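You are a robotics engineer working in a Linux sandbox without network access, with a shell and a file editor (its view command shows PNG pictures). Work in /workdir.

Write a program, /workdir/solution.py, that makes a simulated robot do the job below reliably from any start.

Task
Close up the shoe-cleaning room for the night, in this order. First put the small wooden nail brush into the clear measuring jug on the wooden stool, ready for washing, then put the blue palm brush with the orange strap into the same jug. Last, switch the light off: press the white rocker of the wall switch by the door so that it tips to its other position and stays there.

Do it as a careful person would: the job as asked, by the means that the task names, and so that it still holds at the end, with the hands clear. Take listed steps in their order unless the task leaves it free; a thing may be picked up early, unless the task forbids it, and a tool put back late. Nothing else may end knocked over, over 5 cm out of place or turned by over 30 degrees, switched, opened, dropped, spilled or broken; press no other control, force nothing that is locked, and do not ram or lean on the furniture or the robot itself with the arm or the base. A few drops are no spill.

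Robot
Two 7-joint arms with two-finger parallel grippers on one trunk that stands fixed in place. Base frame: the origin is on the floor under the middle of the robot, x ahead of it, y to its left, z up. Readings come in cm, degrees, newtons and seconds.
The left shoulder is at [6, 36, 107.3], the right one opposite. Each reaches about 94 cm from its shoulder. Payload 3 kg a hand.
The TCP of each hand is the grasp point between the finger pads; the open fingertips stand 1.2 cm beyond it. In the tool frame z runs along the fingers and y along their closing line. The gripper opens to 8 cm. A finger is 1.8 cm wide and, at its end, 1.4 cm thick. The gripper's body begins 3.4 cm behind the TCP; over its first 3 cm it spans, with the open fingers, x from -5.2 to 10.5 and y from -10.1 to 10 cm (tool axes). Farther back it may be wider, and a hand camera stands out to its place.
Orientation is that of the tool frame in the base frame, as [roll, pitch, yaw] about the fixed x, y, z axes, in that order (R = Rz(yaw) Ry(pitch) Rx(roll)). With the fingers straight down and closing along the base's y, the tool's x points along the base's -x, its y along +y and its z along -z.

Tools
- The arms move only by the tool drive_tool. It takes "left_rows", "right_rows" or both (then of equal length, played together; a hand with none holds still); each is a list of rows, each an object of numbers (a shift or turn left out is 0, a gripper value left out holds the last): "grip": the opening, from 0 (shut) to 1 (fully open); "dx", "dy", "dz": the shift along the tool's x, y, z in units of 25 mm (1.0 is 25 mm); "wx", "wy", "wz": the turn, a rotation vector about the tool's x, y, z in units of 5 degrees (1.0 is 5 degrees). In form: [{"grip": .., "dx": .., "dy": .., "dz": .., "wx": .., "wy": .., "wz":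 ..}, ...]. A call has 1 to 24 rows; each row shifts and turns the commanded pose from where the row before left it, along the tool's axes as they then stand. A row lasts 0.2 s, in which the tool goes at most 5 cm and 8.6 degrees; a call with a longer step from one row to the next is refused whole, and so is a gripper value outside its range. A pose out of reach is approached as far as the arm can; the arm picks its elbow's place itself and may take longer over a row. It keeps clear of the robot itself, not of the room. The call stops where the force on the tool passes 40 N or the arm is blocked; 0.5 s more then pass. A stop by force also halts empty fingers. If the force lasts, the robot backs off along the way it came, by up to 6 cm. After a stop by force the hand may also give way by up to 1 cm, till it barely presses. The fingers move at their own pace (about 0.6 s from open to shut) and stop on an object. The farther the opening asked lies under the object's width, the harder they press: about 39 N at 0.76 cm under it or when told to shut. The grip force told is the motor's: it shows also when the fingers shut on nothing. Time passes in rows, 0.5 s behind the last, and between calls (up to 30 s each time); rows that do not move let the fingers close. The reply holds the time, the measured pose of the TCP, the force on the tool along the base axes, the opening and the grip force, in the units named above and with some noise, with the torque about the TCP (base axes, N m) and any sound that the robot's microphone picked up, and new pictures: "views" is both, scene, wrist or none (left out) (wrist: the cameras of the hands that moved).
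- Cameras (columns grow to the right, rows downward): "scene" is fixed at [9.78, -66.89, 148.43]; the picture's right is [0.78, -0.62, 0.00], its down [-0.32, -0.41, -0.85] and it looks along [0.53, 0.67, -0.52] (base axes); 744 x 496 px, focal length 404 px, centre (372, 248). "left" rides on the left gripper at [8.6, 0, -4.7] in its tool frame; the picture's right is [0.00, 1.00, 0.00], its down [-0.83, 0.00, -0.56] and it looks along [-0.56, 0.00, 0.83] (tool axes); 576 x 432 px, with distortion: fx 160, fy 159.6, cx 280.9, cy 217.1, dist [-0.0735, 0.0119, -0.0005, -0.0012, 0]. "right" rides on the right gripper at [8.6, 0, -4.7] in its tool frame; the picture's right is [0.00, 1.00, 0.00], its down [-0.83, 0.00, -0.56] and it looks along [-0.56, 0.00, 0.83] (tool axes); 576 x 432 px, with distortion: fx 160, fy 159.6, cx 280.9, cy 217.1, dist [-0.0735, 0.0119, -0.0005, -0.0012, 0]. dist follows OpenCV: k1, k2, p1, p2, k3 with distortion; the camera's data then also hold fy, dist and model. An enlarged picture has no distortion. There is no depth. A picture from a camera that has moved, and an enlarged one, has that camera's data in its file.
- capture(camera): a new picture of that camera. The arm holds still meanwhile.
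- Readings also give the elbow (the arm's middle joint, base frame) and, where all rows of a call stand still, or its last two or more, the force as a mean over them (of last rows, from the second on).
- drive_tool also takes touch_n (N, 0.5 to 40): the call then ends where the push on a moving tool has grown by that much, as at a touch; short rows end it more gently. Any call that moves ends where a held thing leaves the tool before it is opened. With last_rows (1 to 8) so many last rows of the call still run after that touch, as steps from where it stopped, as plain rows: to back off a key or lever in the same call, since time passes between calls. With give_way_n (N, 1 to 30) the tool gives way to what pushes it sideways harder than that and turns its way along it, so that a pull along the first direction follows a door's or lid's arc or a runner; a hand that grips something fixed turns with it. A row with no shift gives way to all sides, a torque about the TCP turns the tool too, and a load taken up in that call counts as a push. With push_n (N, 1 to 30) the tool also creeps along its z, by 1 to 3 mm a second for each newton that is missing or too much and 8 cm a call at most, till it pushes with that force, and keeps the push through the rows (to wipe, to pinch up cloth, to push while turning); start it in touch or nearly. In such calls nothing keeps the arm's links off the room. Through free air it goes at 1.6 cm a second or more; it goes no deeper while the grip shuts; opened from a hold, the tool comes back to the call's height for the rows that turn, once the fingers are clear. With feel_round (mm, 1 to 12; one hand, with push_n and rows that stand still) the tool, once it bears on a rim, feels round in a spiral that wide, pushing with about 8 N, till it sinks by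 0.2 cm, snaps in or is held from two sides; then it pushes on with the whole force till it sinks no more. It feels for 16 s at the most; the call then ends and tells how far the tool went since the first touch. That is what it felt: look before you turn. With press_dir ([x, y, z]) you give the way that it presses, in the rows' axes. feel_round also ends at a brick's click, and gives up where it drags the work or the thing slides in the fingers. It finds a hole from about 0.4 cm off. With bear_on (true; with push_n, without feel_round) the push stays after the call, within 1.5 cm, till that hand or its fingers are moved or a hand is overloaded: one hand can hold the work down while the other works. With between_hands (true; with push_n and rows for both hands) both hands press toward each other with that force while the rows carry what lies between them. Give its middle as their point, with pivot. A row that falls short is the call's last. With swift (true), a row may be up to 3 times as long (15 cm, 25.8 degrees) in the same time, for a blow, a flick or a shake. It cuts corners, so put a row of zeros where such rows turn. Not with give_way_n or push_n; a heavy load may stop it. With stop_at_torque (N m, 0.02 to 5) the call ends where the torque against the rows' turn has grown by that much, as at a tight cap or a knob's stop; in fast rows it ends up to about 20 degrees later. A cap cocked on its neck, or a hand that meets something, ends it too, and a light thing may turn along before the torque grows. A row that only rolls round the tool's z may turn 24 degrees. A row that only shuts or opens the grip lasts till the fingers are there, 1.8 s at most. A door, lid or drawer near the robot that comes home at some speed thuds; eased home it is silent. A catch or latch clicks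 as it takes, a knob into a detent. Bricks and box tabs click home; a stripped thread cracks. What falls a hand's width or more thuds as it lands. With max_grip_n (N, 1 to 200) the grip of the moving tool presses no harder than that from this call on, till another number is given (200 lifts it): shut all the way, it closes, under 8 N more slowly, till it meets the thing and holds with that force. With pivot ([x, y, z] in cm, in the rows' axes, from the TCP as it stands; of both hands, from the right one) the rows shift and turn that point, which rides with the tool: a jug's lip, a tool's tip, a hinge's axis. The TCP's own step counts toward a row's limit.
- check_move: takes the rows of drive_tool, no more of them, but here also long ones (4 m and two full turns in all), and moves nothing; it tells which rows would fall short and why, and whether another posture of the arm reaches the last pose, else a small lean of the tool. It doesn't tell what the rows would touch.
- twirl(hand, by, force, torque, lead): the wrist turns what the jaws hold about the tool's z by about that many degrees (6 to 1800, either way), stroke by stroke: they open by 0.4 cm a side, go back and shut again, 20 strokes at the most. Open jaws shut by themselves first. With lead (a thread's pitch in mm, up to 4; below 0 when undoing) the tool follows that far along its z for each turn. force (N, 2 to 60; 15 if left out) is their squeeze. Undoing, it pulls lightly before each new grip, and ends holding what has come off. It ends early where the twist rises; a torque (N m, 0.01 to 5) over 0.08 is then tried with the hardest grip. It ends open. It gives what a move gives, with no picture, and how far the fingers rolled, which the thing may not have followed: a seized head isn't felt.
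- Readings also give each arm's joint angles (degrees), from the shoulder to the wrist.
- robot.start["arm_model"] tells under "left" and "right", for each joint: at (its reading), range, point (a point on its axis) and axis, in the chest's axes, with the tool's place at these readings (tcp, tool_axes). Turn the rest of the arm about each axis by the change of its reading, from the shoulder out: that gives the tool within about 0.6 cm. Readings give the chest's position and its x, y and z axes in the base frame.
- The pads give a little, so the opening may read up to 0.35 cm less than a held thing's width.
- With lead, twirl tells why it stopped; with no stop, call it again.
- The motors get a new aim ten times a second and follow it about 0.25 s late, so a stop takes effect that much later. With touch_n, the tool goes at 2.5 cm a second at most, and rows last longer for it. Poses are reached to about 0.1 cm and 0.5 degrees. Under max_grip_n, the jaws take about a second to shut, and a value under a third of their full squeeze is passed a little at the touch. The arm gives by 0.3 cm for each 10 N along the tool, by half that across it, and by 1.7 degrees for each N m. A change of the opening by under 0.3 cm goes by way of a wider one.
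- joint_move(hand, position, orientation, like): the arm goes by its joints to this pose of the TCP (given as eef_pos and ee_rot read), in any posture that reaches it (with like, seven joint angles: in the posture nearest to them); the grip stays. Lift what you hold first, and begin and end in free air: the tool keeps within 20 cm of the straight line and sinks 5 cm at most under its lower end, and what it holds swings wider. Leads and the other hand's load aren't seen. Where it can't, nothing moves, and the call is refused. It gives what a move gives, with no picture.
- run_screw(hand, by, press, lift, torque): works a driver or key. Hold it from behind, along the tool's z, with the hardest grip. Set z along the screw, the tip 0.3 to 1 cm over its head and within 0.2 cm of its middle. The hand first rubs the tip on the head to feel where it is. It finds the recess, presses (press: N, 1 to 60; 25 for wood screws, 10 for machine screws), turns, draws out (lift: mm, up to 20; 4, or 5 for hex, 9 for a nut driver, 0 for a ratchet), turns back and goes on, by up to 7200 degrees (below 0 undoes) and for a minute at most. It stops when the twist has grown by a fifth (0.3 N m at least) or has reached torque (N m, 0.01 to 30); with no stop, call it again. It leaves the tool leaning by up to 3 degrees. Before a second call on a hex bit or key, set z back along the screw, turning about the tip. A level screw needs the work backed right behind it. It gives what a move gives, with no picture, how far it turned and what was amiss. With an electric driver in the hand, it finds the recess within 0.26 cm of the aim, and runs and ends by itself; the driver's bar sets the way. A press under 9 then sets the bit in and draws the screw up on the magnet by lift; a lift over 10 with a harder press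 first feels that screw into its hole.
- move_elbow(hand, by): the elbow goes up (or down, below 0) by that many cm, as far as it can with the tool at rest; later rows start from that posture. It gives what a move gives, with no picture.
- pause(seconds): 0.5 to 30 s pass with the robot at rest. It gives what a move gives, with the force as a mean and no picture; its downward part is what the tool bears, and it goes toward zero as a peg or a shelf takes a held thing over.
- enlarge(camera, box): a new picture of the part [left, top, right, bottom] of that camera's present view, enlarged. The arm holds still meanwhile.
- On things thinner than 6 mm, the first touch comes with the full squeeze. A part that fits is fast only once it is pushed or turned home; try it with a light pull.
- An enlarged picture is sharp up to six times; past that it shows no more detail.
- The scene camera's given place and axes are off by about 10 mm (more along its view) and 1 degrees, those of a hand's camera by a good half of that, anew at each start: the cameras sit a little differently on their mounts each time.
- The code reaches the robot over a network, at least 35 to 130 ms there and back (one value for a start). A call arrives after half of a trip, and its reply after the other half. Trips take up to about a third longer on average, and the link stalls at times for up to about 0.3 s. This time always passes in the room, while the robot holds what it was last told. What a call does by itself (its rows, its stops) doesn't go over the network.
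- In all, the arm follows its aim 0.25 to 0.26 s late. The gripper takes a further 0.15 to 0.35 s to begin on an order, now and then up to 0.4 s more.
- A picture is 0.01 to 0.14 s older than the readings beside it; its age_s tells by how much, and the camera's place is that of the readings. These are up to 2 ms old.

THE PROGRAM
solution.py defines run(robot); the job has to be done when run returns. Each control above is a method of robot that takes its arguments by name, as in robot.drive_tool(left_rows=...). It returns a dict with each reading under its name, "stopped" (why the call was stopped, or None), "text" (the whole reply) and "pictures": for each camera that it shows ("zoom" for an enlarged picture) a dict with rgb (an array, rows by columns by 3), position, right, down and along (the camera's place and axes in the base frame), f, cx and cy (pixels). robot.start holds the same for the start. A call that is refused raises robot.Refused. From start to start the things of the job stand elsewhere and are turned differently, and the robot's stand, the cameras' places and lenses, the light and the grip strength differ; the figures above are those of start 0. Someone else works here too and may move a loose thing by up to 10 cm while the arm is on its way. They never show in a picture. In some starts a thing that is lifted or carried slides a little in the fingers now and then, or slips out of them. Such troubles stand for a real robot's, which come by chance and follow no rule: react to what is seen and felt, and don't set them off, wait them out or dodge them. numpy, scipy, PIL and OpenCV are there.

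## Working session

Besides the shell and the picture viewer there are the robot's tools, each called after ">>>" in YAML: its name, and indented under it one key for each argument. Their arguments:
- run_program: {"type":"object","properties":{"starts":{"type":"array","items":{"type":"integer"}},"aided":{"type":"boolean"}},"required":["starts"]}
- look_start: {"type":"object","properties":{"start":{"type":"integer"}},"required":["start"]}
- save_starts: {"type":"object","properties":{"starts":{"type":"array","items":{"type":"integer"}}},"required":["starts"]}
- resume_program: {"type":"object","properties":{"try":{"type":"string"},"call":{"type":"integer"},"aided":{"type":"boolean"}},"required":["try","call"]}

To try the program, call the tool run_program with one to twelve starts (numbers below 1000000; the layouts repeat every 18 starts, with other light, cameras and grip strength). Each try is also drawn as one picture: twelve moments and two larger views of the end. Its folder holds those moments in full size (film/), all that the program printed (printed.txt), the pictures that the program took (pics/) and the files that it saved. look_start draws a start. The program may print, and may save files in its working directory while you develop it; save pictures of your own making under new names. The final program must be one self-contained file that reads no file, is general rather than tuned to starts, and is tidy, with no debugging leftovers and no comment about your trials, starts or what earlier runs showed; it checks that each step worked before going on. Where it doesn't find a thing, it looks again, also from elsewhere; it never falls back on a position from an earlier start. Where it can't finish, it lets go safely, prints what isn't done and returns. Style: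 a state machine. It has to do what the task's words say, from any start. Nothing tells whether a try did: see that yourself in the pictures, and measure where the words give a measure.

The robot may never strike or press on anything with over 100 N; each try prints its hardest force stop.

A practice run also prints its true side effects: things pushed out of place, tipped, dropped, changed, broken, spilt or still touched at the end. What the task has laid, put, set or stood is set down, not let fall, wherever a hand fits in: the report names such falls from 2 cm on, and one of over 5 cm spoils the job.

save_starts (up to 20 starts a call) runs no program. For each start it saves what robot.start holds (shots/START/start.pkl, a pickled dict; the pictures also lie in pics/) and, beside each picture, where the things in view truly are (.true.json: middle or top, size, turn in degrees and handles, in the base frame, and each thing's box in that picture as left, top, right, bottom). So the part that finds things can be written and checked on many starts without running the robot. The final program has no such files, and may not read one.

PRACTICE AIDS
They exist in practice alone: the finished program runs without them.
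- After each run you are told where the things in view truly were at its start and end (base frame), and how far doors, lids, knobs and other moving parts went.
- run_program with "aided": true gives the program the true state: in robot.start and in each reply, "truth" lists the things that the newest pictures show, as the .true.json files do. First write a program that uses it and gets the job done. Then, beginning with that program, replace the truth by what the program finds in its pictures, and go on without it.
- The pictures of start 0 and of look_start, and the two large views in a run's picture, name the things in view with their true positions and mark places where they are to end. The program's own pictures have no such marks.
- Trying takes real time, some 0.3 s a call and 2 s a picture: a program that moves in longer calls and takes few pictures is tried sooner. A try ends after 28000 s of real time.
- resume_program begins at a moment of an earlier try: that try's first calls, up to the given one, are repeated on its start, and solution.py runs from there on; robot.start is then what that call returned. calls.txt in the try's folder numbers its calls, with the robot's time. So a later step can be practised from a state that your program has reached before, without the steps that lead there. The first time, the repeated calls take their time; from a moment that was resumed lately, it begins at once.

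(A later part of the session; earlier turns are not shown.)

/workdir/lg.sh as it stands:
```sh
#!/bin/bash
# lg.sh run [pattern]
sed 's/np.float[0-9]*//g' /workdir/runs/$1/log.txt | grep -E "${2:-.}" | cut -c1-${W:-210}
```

```bash
cd /workdir && ls && ls runs | tail -12 && W=220 ./lg.sh 020_start57 'find|stool' | head -40
```

```text
dev
lg.sh
mk.sh
mont.py
pics
runs
shots
solution.py
solution_dev.py
src
start0
tab.py
019_start48
019_start49
019_start50
019_start51
019_start52
019_start53
020_start55
020_start57
020_start62
020_start64
020_start70
020_start71
[24s c17]      stool [ 37.75 -35.25] [81.25 26.25] 49.98598234341983
[62s c49]      find nail brush 0.0 1.63 1.0 [ 46.7 -29.2  52.5] 1.0 0.86
[62s c49]      find nail brush 14.5 0.61 0.42 [ 40.9 -14.5  67. ] 1.0 1.0
[62s c49]      find nail brush 14.5 0.57 0.42 [ 40.9 -14.5  67. ] 1.0 1.0
[62s c49]      find nail brush 14.5 0.56 0.44 [ 43.2 -30.3  67. ] 1.0 0.08
[62s c49]      find nail brush 0.0 1.63 0.37 [ 44.5 -27.8  50.9] -1.0 0.62
[62s c49]      find nail brush 0.0 0.54 0.51 [ 44.7 -28.1  50.9] -1.0 0.55
[62s c49]      find nail brush 0.0 0.52 0.37 [ 44.5 -27.8  50.9] -1.0 0.62
[62s c49]      find nail brush 0.0 1.65 1.0 [ 46.7 -29.2  52.5] 1.0 0.87
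[62s c49]      find nail brush 0.0 0.68 1.0 [ 46.7 -29.2  52.5] 1.0 0.87
[62s c49]      find nail brush 14.5 0.6 0.58 [ 37.3 -14.2  67. ] 1.0 0.78
[62s c49]      find nail brush 14.5 0.56 0.47 [ 43.2 -30.4  67. ] 1.0 0.06
[62s c49]      find nail brush 0.0 1.65 0.32 [ 44.1 -28.1  50.9] -1.0 0.61
[62s c49]      find nail brush 0.0 0.68 0.32 [ 44.1 -28.1  50.9] -1.0 0.61
[62s c49]      find nail brush 0.0 0.53 0.32 [ 44.1 -28.1  50.9] -1.0 0.61
[62s c49]      find nail brush 0.0 1.63 1.0 [ 46.7 -29.2  52.5] 1.0 0.85
[62s c49]      find nail brush 0.0 0.65 1.0 [ 46.7 -29.2  52.5] 1.0 0.85
[62s c49]      find nail brush 14.5 0.6 0.58 [ 37.3 -14.2  67. ] 1.0 0.78
[62s c49]      find nail brush 14.5 0.55 0.44 [ 43.2 -30.4  67. ] 1.0 0.05
[62s c49]      find nail brush 0.0 1.63 0.32 [ 44.2 -28.2  50.9] -1.0 0.61
[62s c49]      find nail brush 0.0 0.65 0.32 [ 44.2 -28.2  50.9] -1.0 0.61
[62s c49]      find nail brush 0.0 0.52 0.32 [ 44.2 -28.2  50.9] -1.0 0.62
[62s c49]      find nail brush 0.0 1.64 1.0 [ 46.7 -29.2  52.6] 1.0 0.86
[62s c49]      find nail brush 0.0 0.78 1.0 [ 46.7 -29.2  52.6] 1.0 0.86
[62s c49]      find nail brush 14.5 0.6 0.42 [ 40.8 -14.5  67. ] 1.0 0.65
[62s c49]      find nail brush 14.5 0.57 0.42 [ 40.8 -14.5  67. ] 1.0 0.65
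[62s c49]      find nail brush 0.0 1.64 0.56 [ 44.3 -27.7  50.9] -1.0 0.58
[62s c49]      find nail brush 0.0 0.78 0.6 [ 44.  -27.1  50.9] -1.0 0.61
[62s c49]      find nail brush 0.0 0.53 0.56 [ 44.3 -27.7  50.9] -1.0 0.58
[62s c49]      find nail brush 0.0 1.66 1.0 [ 46.7 -29.2  52.6] 1.0 0.86
[62s c49]      find nail brush 0.0 0.79 1.0 [ 46.7 -29.2  52.6] 1.0 0.86
[62s c49]      find nail brush 14.5 0.61 0.42 [ 40.8 -14.6  67. ] 1.0 0.64
[62s c49]      find nail brush 14.5 0.57 0.42 [ 40.8 -14.6  67. ] 1.0 0.64
[62s c49]      find nail brush 0.0 1.66 0.51 [ 44.3 -27.9  50.9] -1.0 0.58
[62s c49]      find nail brush 0.0 0.79 0.51 [ 44.3 -27.9  50.9] -1.0 0.58
[62s c49]      find nail brush 0.0 0.53 0.46 [ 44.3 -27.5  50.9] -1.0 0.57
[96s c75]      find nail brush 0.0 1.64 1.0 [ 46.7 -29.2  52.5] 1.0 0.86
[96s c75]      find nail brush 0.0 0.61 1.0 [ 47.  -30.7  50.9] -1.0 0.89
[96s c75]      find nail brush 14.5 0.6 0.42 [ 40.8 -14.6  67. ] 1.0 1.0
[96s c75]      find nail brush 14.5 0.57 0.42 [ 40.9 -14.6  67. ] 1.0 1.0
```

```bash
cd /workdir && cat src/00_head.py src/10_view.py src/20_stool.py src/30_jug.py src/40_brush.py
```

```text
"""Close up the shoe-cleaning room: both brushes into the jug, then the light off.

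All lengths are in cm and all angles in radians unless a name says degrees.
Places are in the robot's base frame. A pose is a 4 x 4 matrix.
"""
import contextlib
import itertools
from typing import NamedTuple

import cv2
import numpy as np
from scipy.optimize import least_squares
from scipy.spatial.transform import Rotation

HANDS = ("left", "right")
UP = np.array([0.0, 0.0, 1.0])
FINGERS_DOWN = np.diag([-1.0, 1.0, -1.0])


class Trouble(Exception):
    """A step cannot be done as things stand."""


# ---------------------------------------------------------------- geometry

def turn(axis, angle):
    """Rotation matrices about the x, y or z axis."""
    return Rotation.from_rotvec(np.multiply.outer(angle, np.eye(3)["xyz".index(axis)])).as_matrix()


def make_pose(position, axes):
    position, axes = np.asarray(position, float), np.asarray(axes, float)
    pose = np.zeros(np.broadcast_shapes(position.shape[:-1], axes.shape[:-2]) + (4, 4))
    pose[..., :3, :3], pose[..., :3, 3], pose[..., 3, 3] = axes, position, 1.0
    return pose


def shifted(pose, shift):
    """The pose moved by a shift along the base axes."""
    return make_pose(pose[..., :3, 3] + shift, pose[..., :3, :3])


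def place(pose, points):
    """Points of a pose's own frame in the outer frame."""
    return points @ np.swapaxes(pose[..., :3, :3], -1, -2) + pose[..., None, :3, 3]


def unit(vector):
    return vector / np.linalg.norm(vector, axis=-1, keepdims=True)


def heading(pose):
    """The bearing of a pose's x axis."""
    return np.arctan2(pose[1, 0], pose[0, 0])


def excess(value, limit, scale):
    """The cost of a value that lies over its limit."""
    return (np.maximum(value - limit, 0) / scale) ** 2


def gap(a, b):
    """Distance and angle between two poses."""
    return (np.linalg.norm(a[:3, 3] - b[:3, 3]),
            Rotation.from_matrix(a[:3, :3].T @ b[:3, :3]).magnitude())


def between(a, b, step, degrees):
    """Evenly spaced poses after a, up to and including b."""
    distance, angle = gap(a, b)
    count = max(1, int(np.ceil(max(distance / step, np.degrees(angle) / degrees))))
    share = np.arange(1, count + 1)[:, None] / count
    spin = Rotation.from_matrix(a[:3, :3].T @ b[:3, :3]).as_rotvec()
    return make_pose(a[:3, 3] + share * (b[:3, 3] - a[:3, 3]),
                     a[:3, :3] @ Rotation.from_rotvec(share * spin).as_matrix())


def corners(low, high):
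    return np.array(list(itertools.product(*zip(low, high))), float)


def corner_distance(aside, over):
    """Signed distance to a square corner, from the signed distances to its two faces."""
    return np.hypot(np.maximum(aside, 0), np.maximum(over, 0)) + np.minimum(np.maximum(aside, over), 0)


def box_distance(points, low, high):
    """Signed distance from points to a box along the axes."""
    out = np.maximum(np.asarray(low) - points, points - np.asarray(high))
    return np.linalg.norm(np.maximum(out, 0), axis=-1) + np.minimum(out.max(axis=-1), 0)


# ---------------------------------------------------------------- pictures

class Camera:
    """What has been measured about one camera."""

    def __init__(self):
        self.mount_error = np.zeros(6)  # shift and rotation vector, in the camera's axes
        self.tint = np.zeros(2)  # the chroma in which it shows the stool's wood


class View:
    """A picture, with the measured errors of its camera taken out."""

    def __init__(self, camera, picture):
        self.camera = camera
        self.rgb = picture["rgb"]
        self.size = np.array(self.rgb.shape[1::-1])
        self.focal = np.array([picture["f"], picture.get("fy", picture["f"])])
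        self.centre = np.array([picture["cx"], picture["cy"]]) - 0.5
        self.distortion = picture.get("dist")
        axes = np.stack([picture["right"], picture["down"], picture["along"]], axis=1)
        self.told = make_pose(picture["position"], Rotation.from_matrix(axes).as_matrix())

    def pose(self, error=None):
        error = self.camera.mount_error if error is None else error
        return self.told @ make_pose(error[:3], Rotation.from_rotvec(error[3:]).as_matrix())

    def project(self, points, pose=None):
        pose = self.pose() if pose is None else pose
        local = (points - pose[:3, 3]) @ pose[:3, :3]
        flat = local[..., :2] / np.maximum(local[..., 2:], 1e-3)
        if self.distortion is not None:
            k1, k2, p1, p2, k3 = self.distortion
            x, y = np.moveaxis(np.clip(flat, -3, 3), -1, 0)
            r2 = x * x + y * y
            gain = 1 + r2 * (k1 + r2 * (k2 + r2 * k3))
            flat = np.stack([x * gain + 2 * p1 * x * y + p2 * (r2 + 2 * x * x),
                             y * gain + p1 * (r2 + 2 * y * y) + 2 * p2 * x * y], axis=-1)
        return flat * self.focal + self.centre

    def inside(self, pixels, border=0):
        return np.all((pixels >= border) & (pixels <= self.size - 1 - border), axis=-1)

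    def on_plane(self, pixels, level, axis=2, error=None):
        """Where the rays of an enlarged picture meet the plane at that level of a base axis."""
        pose = self.pose(error)
        flat = (pixels - self.centre) / self.focal
        rays = np.concatenate([flat, np.ones_like(flat[..., :1])], axis=-1) @ pose[:3, :3].T
        return pose[:3, 3] + rays * ((level - pose[axis, 3]) / rays[..., axis:axis + 1])

    def sample(self, points):
        return read(self.rgb, self.project(points))

    def hues(self, rgb=None, blur=1.0):
        """How much redder and yellower than the stool's wood each pixel is."""
        red, yellow = chroma(self.rgb if rgb is None else rgb, blur)
        return red - self.camera.tint[0], yellow - self.camera.tint[1]


def read(image, pixels):
    """The values of an image at a two-dimensional array of pixels; zero where it ends."""
    pixels = pixels.astype(np.float32)
    return cv2.remap(image, pixels[..., 0], pixels[..., 1], cv2.INTER_LINEAR)


def level_grid(low, high, height, step):
    x, y = np.meshgrid(np.arange(low[0], high[0], step), np.arange(low[1], high[1], step), indexing="ij")
    return np.stack([x, y, np.full_like(x, height)], axis=-1)


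def chroma(rgb, blur=1.0):
    """Red against green and green against blue, as log ratios that shade leaves nearly alone."""
    logs = np.log(cv2.GaussianBlur(rgb.astype(np.float32), (0, 0), blur) + 4.0)
    return logs[..., 0] - logs[..., 1], logs[..., 1] - logs[..., 2]


def disc(radius):
    return cv2.getStructuringElement(cv2.MORPH_ELLIPSE, (2 * radius + 1, 2 * radius + 1))


def blobs(mask):
    """The connected parts of a mask, the largest first."""
    count, labels, stats, _ = cv2.connectedComponentsWithStats(mask.astype(np.uint8))
    for label in sorted(range(1, count), key=lambda k: -stats[k, cv2.CC_STAT_AREA]):
        yield labels == label


# ---------------------------------------------------------------- the stool and the cameras' mounts

STOOL_HEIGHT = 50.0
ARMS_REACH = ((10.0, -70.0), (100.0, 70.0))
TEXTURE_STEP = 0.1


class Stool:
    """The top of the stool: a level rectangle."""

    def __init__(self, low, high, height):
        self.low, self.high, self.height = np.array(low), np.array(high), height
        self.middle = np.append((self.low + self.high) / 2, height)

    def corners(self, rise=0.0, margin=0.0):
        return corners([*(self.low - margin), self.height], [*(self.high + margin), self.height + rise])

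    def inset(self, points):
        """How far inside its edges these points lie, seen from above."""
        return np.minimum(points[..., :2] - self.low, self.high - points[..., :2]).min(axis=-1)


def find_stool(views, height):
    """The rectangle of a level plane that is mostly redder than the room, from every view."""
    step = 0.5
    grid = level_grid(*ARMS_REACH, height, step)
    wood = np.all([chroma(view.sample(grid))[0] > np.median(chroma(view.rgb)[0]) + 0.11 for view in views], axis=0)
    cover = cv2.blur(wood.astype(np.float32), (71, 71), borderType=cv2.BORDER_CONSTANT)
    seed = np.unravel_index(cover.argmax(), cover.shape)
    spans = [(max(0, k - 20), k + 20) for k in seed]
    for axis in (0, 1, 0, 1, 0):
        filled = np.moveaxis(wood, axis, 0)[:, slice(*spans[1 - axis])].mean(axis=1)
        gain = np.append(0.0, np.cumsum(filled - 0.5))
        spans[axis] = (gain[:seed[axis] + 1].argmin(), seed[axis] + gain[seed[axis]:].argmax())
    low, high = ARMS_REACH[0] + step * (np.transpose(spans) - 0.5)
    return Stool(low, high, height) if np.all(high - low > 30) else None


def measure_tint(view, stool):
    grid = level_grid(stool.low + 3, stool.high - 3, stool.height, 0.25)
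    red, yellow = chroma(view.sample(grid))
    seen = view.inside(view.project(grid), 2)
    if seen.any():
        wood = seen & (red > np.percentile(red[seen], 85) - 0.06)
        view.camera.tint = np.array([np.median(red[wood]), np.median(yellow[wood])])


def wood_texture(view, grid):
    """The grain and flecks of the stool's top as seen from straight above, and where it is seen."""
    rgb = view.sample(grid)
    grey = np.log(rgb[..., :2].astype(np.float32).mean(axis=-1) + 4.0)
    detail = cv2.GaussianBlur(grey, (0, 0), 1.2) - cv2.GaussianBlur(grey, (0, 0), 6.0)
    red, yellow = view.hues(rgb, 2.0)
    seen = (np.abs(red) < 0.06) & (np.abs(yellow) < 0.09) & view.inside(view.project(grid))
    seen = cv2.morphologyEx(seen.astype(np.uint8), cv2.MORPH_CLOSE, disc(8))
    return np.clip(detail, -0.2, 0.2), cv2.erode(seen, disc(14))


def peak_offset(before, at, after):
    return 0.5 * (before - after) / min(before - 2 * at + after, -1e-6)


def match_flecks(first, second, reach):
    """Pairs of array places at which two textures show the same fleck."""
    (base, base_seen), (other, other_seen) = first, second
    half = 18
    pad = half + reach
    base, other = np.pad(base, pad), np.pad(other, pad)
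    spots = cv2.goodFeaturesToTrack(first[0], 220, 0.01, 16, mask=base_seen & other_seen, blockSize=13)
    pairs = []
    for col, row in [] if spots is None else spots[:, 0].astype(int):
        patch = base[row + reach:row + pad + half + 1, col + reach:col + pad + half + 1]
        score = cv2.matchTemplate(other[row:row + 2 * pad + 1, col:col + 2 * pad + 1], patch,
                                  cv2.TM_CCOEFF_NORMED)
        i, j = np.unravel_index(score.argmax(), score.shape)
        if score[i, j] > 0.7 and 0 < i < 2 * reach and 0 < j < 2 * reach:
            pairs.append([[row, col], [row + i - reach + peak_offset(*score[i - 1:i + 2, j]),
                                       col + j - reach + peak_offset(*score[i, j - 1:j + 2])]])
    return np.reshape(pairs, (-1, 2, 2))


def calibrate(views, stool):
    """Fit the cameras' mounts and the stool's height so that all views agree on its top.

    Returns the typical disagreement that is left.
    """
    cameras = list(dict.fromkeys(view.camera for view in views))
    spread = np.tile([0.6, 0.6, 0.6, 0.012, 0.012, 0.012], len(cameras))
    for reach in (45, 8):
        grid = level_grid(stool.low, stool.high, stool.height, TEXTURE_STEP)
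        textures = [wood_texture(view, grid) for view in views]
        links = []
        for view, texture in zip(views[1:], textures[1:]):
            pairs = match_flecks(textures[0], texture, reach)
            if len(pairs) >= 12:
                points = grid[0, 0] + TEXTURE_STEP * np.pad(pairs, [(0, 0), (0, 0), (0, 1)])
                links.append((view, views[0].project(points[:, 0]), view.project(points[:, 1])))
        if not links:
            return np.inf

        def misses(values):
            errors = dict(zip(cameras, values[:-1].reshape(-1, 6)))
            return np.concatenate([
                views[0].on_plane(here, values[-1], error=errors[views[0].camera])
                - view.on_plane(there, values[-1], error=errors[view.camera])
                for view, here, there in links])[:, :2]

        def residuals(values):
            return np.concatenate([misses(values).ravel(), 0.03 * values[:-1] / spread,
                                   [0.03 * (values[-1] - STOOL_HEIGHT)]])

        values = np.append([camera.mount_error for camera in cameras], stool.height)
        for loss, scale in (("soft_l1", 0.2), ("cauchy", 0.06)):
            values = least_squares(residuals, values, loss=loss, f_scale=scale,
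                                   x_scale=np.append(spread, 1.0), max_nfev=40).x
        for camera, error in zip(cameras, values[:-1].reshape(-1, 6)):
            camera.mount_error = error
        stool.height = stool.middle[2] = values[-1]
    return np.median(np.linalg.norm(misses(values), axis=1))


# ---------------------------------------------------------------- the jug
# Its frame stands under the middle of its base, with x toward the handle.

JUG_HEIGHT, JUG_FOOT, JUG_RIM, JUG_SPOUT, JUG_WALL = 14.5, 5.0, 6.0, 1.15, 0.3
HANDLE_LINE = np.array([[6.0, 13.0], [8.4, 13.0], [9.3, 12.5], [9.55, 11.3], [9.55, 3.0]])
HANDLE_HALF_WIDTH, HANDLE_HALF_THICKNESS = 1.05, 0.55
HANDLE_BOX = ((6.0, -1.1, -100.0), (10.2, 1.1, 13.7))
JUG_STAGES = ((0.3, 2.0, 0.33, np.pi), (0.15, 0.6, 0.15, 0.25), (0.08, 0.2, 0.05, 0.06))  # blur, span, step, swing


def jug_radius(height, bearing=None):
    """The outer radius at a height; with a bearing from the handle, the spout counts too."""
    radius = JUG_FOOT + (JUG_RIM - JUG_FOOT) * np.clip(height / JUG_HEIGHT, 0, 1)
    if bearing is None:
        return radius
    off_spout = np.abs(bearing % (2 * np.pi) - np.pi)
    return radius + JUG_SPOUT * np.exp(-(off_spout / 0.3) ** 2) * np.clip((height - 11.0) / 3.5, 0, 1)


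def jug_ring(height, count, radius=None):
    bearing = np.linspace(0, 2 * np.pi, count, endpoint=False)
    radius = jug_radius(height, bearing) if radius is None else radius
    return np.stack([radius * np.cos(bearing), radius * np.sin(bearing), np.full(count, height)], axis=1)


def handle_points():
    steps = [np.linspace(a, b, int(np.linalg.norm(b - a) / 0.6) + 1, endpoint=False)
             for a, b in zip(HANDLE_LINE, HANDLE_LINE[1:])]
    return np.insert(np.concatenate(steps), 1, 0.0, axis=1)


def jug_poses(places, stool):
    """Poses from rows of x, y and the handle's bearing."""
    places = np.asarray(places, float)
    position = np.concatenate([places[..., :2], np.full_like(places[..., :1], stool.height)], axis=-1)
    return make_pose(position, turn("z", places[..., 2]))


def jug_distance(points, jug, from_above=True):
    """Signed distance from points to the jug and its handle. From above, all under its rim counts too."""
    local = (points - jug[:3, 3]) @ jug[:3, :3]
    x, y, z = np.moveaxis(local, -1, 0)
    radius = jug_radius(JUG_HEIGHT if from_above else z, np.arctan2(y, x))
    body = corner_distance(np.hypot(x, y) - radius, z - JUG_HEIGHT)
    return np.minimum(body, box_distance(local, *HANDLE_BOX))


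def mouth_distance(points):
    """Signed distance to the jug's wall from points of its own frame that lie in it or over it."""
< truncated lines 350-380 >
... in layers))
                         for axis in (1, 0)], axis=-1).astype(np.float32)

    def edge_score(self, slopes, poses):
        """How well the outlines of the jug at these nearby poses lie on edges of the picture."""
        middle = poses[len(poses) // 2]
        eye = (self.eye - middle[:3, 3]) @ middle[:3, :3]
        lines = [jug_ring(JUG_HEIGHT, 72), jug_ring(0.2, 30), jug_ring(0.3, 20, 3.8)]
        lines = [np.vstack([line, line[:1]]) for line in lines]
        slant = (JUG_FOOT + (JUG_RIM - JUG_FOOT) * eye[2] / JUG_HEIGHT) / np.hypot(*eye[:2])
        if slant < 1:
            heights = np.linspace(0.5, 11.0, 13)
            for side in (-1, 1):
                bearing = np.arctan2(eye[1], eye[0]) + side * np.arccos(slant)
                lines.append(np.column_stack([np.outer(jug_radius(heights), [np.cos(bearing), np.sin(bearing)]),
                                              heights]))
        handle = handle_points()
        across = unit(np.cross(np.gradient(handle, axis=0), handle - eye))
        size = np.array([HANDLE_HALF_THICKNESS, HANDLE_HALF_WIDTH, HANDLE_HALF_THICKNESS])
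        lines += [handle + side * size * unit(size * across) for side in (-1, 1)]
        starts = self.view.project(place(poses, np.vstack([line[:-1] for line in lines])))
        ends = self.view.project(place(poses, np.vstack([line[1:] for line in lines])))
        along = unit(ends - starts + 1e-9)
        slope = read(slopes, (starts + ends) / 2)
        crossing = np.abs(slope[..., 0] * along[..., 1] - slope[..., 1] * along[..., 0])
        running = np.abs(np.sum(slope * along, axis=-1))
        return (np.tanh(crossing) - np.tanh(running)).mean(axis=1)


def find_jug(views, stool, last=None):
    """The pose of the upright jug, or None. It is sought at its last pose first."""
    evidence = [JugEvidence(view, stool) for view in views]
    fits = [] if last is None else [fit_jug(evidence, stool, (*last[:2, 3], heading(last)), JUG_STAGES[1:])]
    body = np.vstack([jug_ring(height, 12, jug_radius(height) - 0.6) for height in (0.3, 0.3, 4, 8, 11, 14)])
    places = level_grid(stool.low + 2, stool.high - 1, 0.0, 1.0).reshape(-1, 3)
    haze = sum(item.haze_score(jug_poses(places, stool), body) for item in evidence)
    for _ in range(3):
        best = places[haze.argmax()]
        fits.append(fit_jug(evidence, stool, best, JUG_STAGES))
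        haze[np.linalg.norm(places - best, axis=1) < 4.0] = -np.inf
        if max(scores.max() for _, scores in fits) > 0.35:
            break
    top = max(scores.sum() for _, scores in fits)
    pose, scores = next(fit for fit in fits if fit[1].sum() > top - 0.04)
    if DEBUG: LOG.append(('jug', [f[1].round(2).tolist() for f in fits]))
    return pose if scores.max() > 0.25 or scores.sum() > 0.5 else None


def fit_jug(evidence, stool, guess, stages):
    """Close in on the jug's place and the handle's bearing; gives its pose and each view's score."""
    best = np.array(guess)
    for blur, span, step, swing in stages:
        slopes = [item.slopes(jug_poses(best, stool), blur) for item in evidence]

        def scores(places):
            return np.array([item.edge_score(slope, jug_poses(places, stool))
                             for item, slope in zip(evidence, slopes)])

        shifts = np.arange(-span, span + step / 2, step)
        for _ in range(2):
            places = best + [(dx, dy, 0.0) for dx in shifts for dy in shifts]
            best = places[scores(places).sum(axis=0).argmax()]
            places = best + np.outer(np.linspace(-swing, swing, 61 if swing > 1 else 11), UP)
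            score = np.array([scores(row[None]).sum() + 0.05 * sum(
                item.haze_score(jug_poses(row[None], stool), handle_points())[0] for item in evidence)
                for row in places])
            best = places[score.argmax()]
    return jug_poses(best, stool), scores(best[None])[:, 0]


# ---------------------------------------------------------------- the brushes
# A brush's frame lies in the middle of its coloured back: x along it, z away from the bristles.

OUTLINE_SIDES = 36
# How far a brush may be shifted along and turned about three axes from where it is expected.
UNMOVED = np.array([0.12, 0.12, 0.12, 0.02, 0.02, 0.02])
LYING_FLAT = np.array([4.0, 4.0, 0.1, 0.02, 0.02, 3.0])
PROPPED_UP = np.array([4.0, 4.0, 1.0, 0.3, 0.3, 3.0])
BETWEEN_FINGERS = np.array([0.7, 0.15, 0.4, 0.08, 0.25, 0.12])
CHANGE_DOUBT = 6.0


class Brush:
    """The make of a brush: a rounded back of one colour, with bristles under it."""

    def __init__(self, name, half, roundness, below, above, mask, fringe):
        self.name = name
        self.half = np.array(half)
        self.roundness = roundness
        self.mask, self.fringe = mask, fringe  # its pixels in a view, and by how many they fall short of its edge
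        # The ways it can lie: roll, height of the back, freedom and doubt.
        self.upturned = (np.pi, above, LYING_FLAT, 4.0)
        self.rests = ((0.0, below, LYING_FLAT, 0.0), self.upturned,
                      (np.pi / 2, half[1], LYING_FLAT, 3.0), (0.0, below + 1.0, PROPPED_UP, 20.0))
        bearing = np.linspace(0, 2 * np.pi, 24, endpoint=False)
        circle = np.column_stack([np.cos(bearing), np.sin(bearing)])
        plan = self.half[:2] * np.sign(circle) * np.abs(circle) ** (2 - 2 / roundness[0])
        self.body = np.vstack([np.insert(size * plan, 2, z, axis=1)
                               for size, z in ((0.9, above), (1.0, 0.0), (0.92, -below))])

    def support(self, directions):
        """How far the back reaches in these directions of its own frame."""
        plan, side = self.roundness
        x, y, z = np.moveaxis(np.abs(directions) * self.half + 1e-9, -1, 0)
        return ((x ** plan + y ** plan) ** (side / plan) + z ** side) ** (1 / side)

    def footprint(self, pose):
        """The level frame in the middle of the box round the brush at this pose, and the box's far corner."""
        axes = turn("z", heading(pose))
        points = place(pose, self.body) @ axes
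        low, high = points.min(axis=0), points.max(axis=0)
        return make_pose(axes @ (low + high) / 2, axes), (high - low) / 2

    def distance(self, points, pose):
        """Signed distance from points to the box round the brush and all under it."""
        frame, corner = self.footprint(pose)
        return box_distance(place(np.linalg.inv(frame), points), (*-corner[:2], -100.0), corner)


def opened(mask, radius):
    return cv2.morphologyEx(mask.astype(np.uint8), cv2.MORPH_OPEN, disc(radius))


def pale_wood(view):
    """Yellower than the stool without being redder, as shade on the stool is, and not dim beside its like."""
    red, yellow = view.hues()
    vivid = cv2.dilate(((red > 0.3) | (red < -0.4)).astype(np.uint8), disc(3)) > 0
    wood = opened((yellow - 1.5 * np.maximum(red, 0) > 0.11) & (red > -0.13) & ~vivid, 2)
    strength = wood * yellow * cv2.GaussianBlur(view.rgb[..., 1].astype(np.float32), (0, 0), 0.8)
    strongest = cv2.dilate(cv2.GaussianBlur(strength, (0, 0), 2), np.ones((41, 41), np.uint8))
    return opened(strength > 0.45 * strongest + 1e-3, 2)


def bare_stool(view):
    red, yellow = view.hues()
    return ((np.abs(red) < 0.05) & (np.abs(yellow) < 0.07)).astype(np.uint8)


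def blue_plastic(view):
    red, yellow = view.hues()
    return opened((yellow < -0.38) & (red < -0.3), 1)


NAIL_BRUSH = Brush("nail brush", (4.77, 1.93, 1.15), (1.32, 1.28), 2.5, 0.9, pale_wood, 0.4)
PALM_BRUSH = Brush("palm brush", (4.13, 2.53, 1.3), (1.42, 1.65), 1.76, 1.1, blue_plastic, 1.0)


def outline_planes(brush, view, mask, centre):
    """Planes through the camera that touch the brush's outline near a point.

    Each row holds a normal, an offset and how far off the plane may be.
    """
    pose = view.pose()
    depth = (centre - pose[:3, 3]) @ pose[:3, 2]
    if depth < 3.0:
        return np.zeros((0, 5))
    pixel, scale = view.project(centre), view.focal[0] / depth
    reach = view.project(centre + (brush.half[0] + 3.0) * unit(corners((-1, -1, -1), (1, 1, 1))))
    radius = np.linalg.norm(reach - pixel, axis=1).max()
    found = []
    for blob in blobs(mask):
        points = cv2.findNonZero(blob.astype(np.uint8))[:, 0]
        if len(points) < 0.4 * scale ** 2:
            break
        if np.linalg.norm(points - pixel, axis=1).min() < brush.half[0] * scale:
            found.append(points[np.linalg.norm(points - pixel, axis=1) < radius])
    if not found:
        return np.zeros((0, 5))
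    hull = cv2.convexHull(np.vstack(found))[:, 0].astype(float)
    bearing = np.linspace(0, 2 * np.pi, OUTLINE_SIDES, endpoint=False)
    outward = np.column_stack([np.cos(bearing), np.sin(bearing)])
    touch = hull[(hull @ outward.T).argmax(axis=0)]
    normals = np.column_stack([outward * view.focal, -np.sum(outward * (touch - view.centre), axis=1) - brush.fringe])
    normals = unit(normals[view.inside(touch, 3)]) @ pose[:3, :3].T
    return np.column_stack([normals, normals @ pose[:3, 3], np.full(len(normals), 0.08 + 0.0015 * depth)])


def overhang(brush, pose, planes):
    """How far a brush at this pose sticks out through each plane, against what is allowed."""
    reach = planes[:, :3] @ pose[:3, 3] + brush.support(planes[:, :3] @ pose[:3, :3])
    return (reach - planes[:, 3]) / planes[:, 4]


class Guess(NamedTuple):
    """A pose that a brush may have, how far it may be off along and about three axes, and how unlikely it is."""
    pose: np.ndarray
    freedom: np.ndarray
    doubt: float


def fit_brush(brush, views, masks, guesses, axes=np.eye(3), unclear=np.zeros(3)):
    """The pose near one of the guesses that fits the outlines best, and the share of one outline that it fits.

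    The outlines are left out where they face the unclear direction, and where upturned bristles hide them.
    """
    def moved(guess, change):
        return make_pose(guess.pose[:3, 3] + axes @ change[:3],
                         Rotation.from_rotvec(axes @ change[3:]).as_matrix() @ guess.pose[:3, :3])

    def solve(guess, change, patience):
        def residuals(change):
            misses = overhang(brush, moved(guess, change), planes)
            limit = patience * np.where(misses > 0, 1.2, 3.0)  # what sticks out may merely be hidden
            return np.append(misses / np.hypot(1, misses / limit), change / guess.freedom)

        fit = least_squares(residuals, change, x_scale=[1, 1, 1, 0.3, 0.3, 0.3], ftol=1e-4, max_nfev=30)
        return fit.cost + guess.doubt, guess, fit.x

    best = guesses[0].pose
    bristles, sides = (-best[:3, 2], 0.6 * OUTLINE_SIDES) if best[2, 2] < -0.5 else (np.zeros(3), OUTLINE_SIDES)
    fits = fresh = [(0.0, guess, np.zeros(6)) for guess in guesses]
    for patience in (3.0, 1.0):
        outlines = [outline_planes(brush, view, mask, best[:3, 3]) for view, mask in zip(views, masks)]
        outlines = [planes[planes[:, :3] @ bristles < 0.1] for planes in outlines]
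        planes = np.vstack(outlines)
        planes = planes[planes[:, :3] @ unclear < 0.35]
        if len(planes) < OUTLINE_SIDES / 3:
            return best, 0.0
        fits = sorted((solve(guess, change, patience) for _, guess, change in fits), key=lambda fit: fit[0])
        best = moved(*fits[0][1:])
        if DEBUG: LAST[:] = [(f[0] - f[1].doubt, f[1], moved(*f[1:])) for f in fits]
        fits = fits[:5] + fresh[:2]
    return best, max(np.sum(np.abs(overhang(brush, best, planes)) < 2) for planes in outlines) / sides


def seen_through(brush, views, pose):
    """The largest share of a brush at this pose in whose place one of the views shows the bare stool."""
    core = place(pose, level_grid(-0.75 * brush.half, 0.76 * brush.half, 0.0, 0.25))
    return max(read(bare_stool(view), view.project(core)).mean() for view in views)


def find_brush(brush, views, stool, rise=0.0, upturned=False):
    """The pose of the brush as it lies on the stool, or on something that much higher; or None."""
    masks = [brush.mask(view) for view in views]
    grid = level_grid(stool.low - 3, stool.high + 3, stool.height + rise + 2.0, 0.5)
    votes = sum(cv2.blur(read(mask.astype(np.float32), view.project(grid)), (11, 11))
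                for view, mask in zip(views, masks)) * (stool.inset(grid) > 0)
    for _ in range(3):
        if votes.max() < (0.15 if upturned else 0.55):
            break
        spot = grid[np.unravel_index(votes.argmax(), votes.shape)]
        guesses = [Guess(make_pose(spot + (height - 2.0) * UP, turn("z", yaw) @ turn("x", roll)), freedom, doubt)
                   for roll, height, freedom, doubt in ([brush.upturned] if upturned else brush.rests)
                   for yaw in np.radians([0, 60, 120])]
        pose, share = fit_brush(brush, views, masks, guesses)
        if DEBUG: LOG.append(('find', brush.name, rise, round(votes.max(), 2), round(share, 2), pose[:3, 3].round(1), pose[2, 2].round(2), round(seen_through(brush, views, pose), 2)))
        if (share > 0.7 and seen_through(brush, views, pose) < 0.2
                and stool.inset(pose[:3, 3]) > -1.0 and -1.5 < pose[2, 3] - spot[2] < 4.0):
            return pose
        votes[np.linalg.norm(grid - spot, axis=-1) < 6.0] = 0.0
    return None


def refind_brush(brush, views, last):
    """The pose of a brush that lies where it was last seen or close to it, or None."""
    guesses = [Guess(last, UNMOVED, 0.0), Guess(last, LYING_FLAT, CHANGE_DOUBT)]
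    pose, share = fit_brush(brush, views, [brush.mask(view) for view in views], guesses)
    if DEBUG: LOG.append(('refind', brush.name, round(share, 2), np.round(gap(pose, last), 2)))
    return pose if share > 0.5 and gap(pose, last)[0] < 1.0 else None


def find_held_brush(brush, views, tool, held):
    """The pose in the tool's frame of a brush that may have slid between the fingers, or None."""
    guesses = [Guess(tool @ held, UNMOVED, 0.0)] + [
        Guess(tool @ make_pose((0, 0, 0), turn("y", swing)) @ held, BETWEEN_FINGERS, CHANGE_DOUBT + 3 * abs(swing))
        for swing in (0.0, -0.7, 0.7)]
    pose, share = fit_brush(brush, views, [brush.mask(view) for view in views], guesses, tool[:3, :3], -tool[:3, 2])
    if DEBUG: LOG.append(('held', brush.name, round(share, 2), np.round(gap(pose, tool @ held), 2)))
    return np.linalg.inv(tool) @ pose if share > 0.4 and gap(pose, tool)[0] < brush.half[0] + 1.0 else None


def shows_in_jug(brush, views, jug):
    """The most cubic centimetres of the jug's inside at which two views both show the brush's colour."""
    inside = np.concatenate([level_grid((-5, -5), (5.1, 5.1), height, 0.5) for height in np.arange(1, 13, 0.5)])
    hollow = np.hypot(inside[..., 0], inside[..., 1]) < jug_radius(inside[..., 2]) - 0.7
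    votes = [read(brush.mask(view), view.project(place(jug, inside))) * hollow for view in views]
    if DEBUG: LOG.append(('injug', brush.name, [int(v.sum() / 8) for v in votes], int((sum(votes) >= 2).sum() / 8)))
    return np.sum(sum(votes) >= 2) / 8
```

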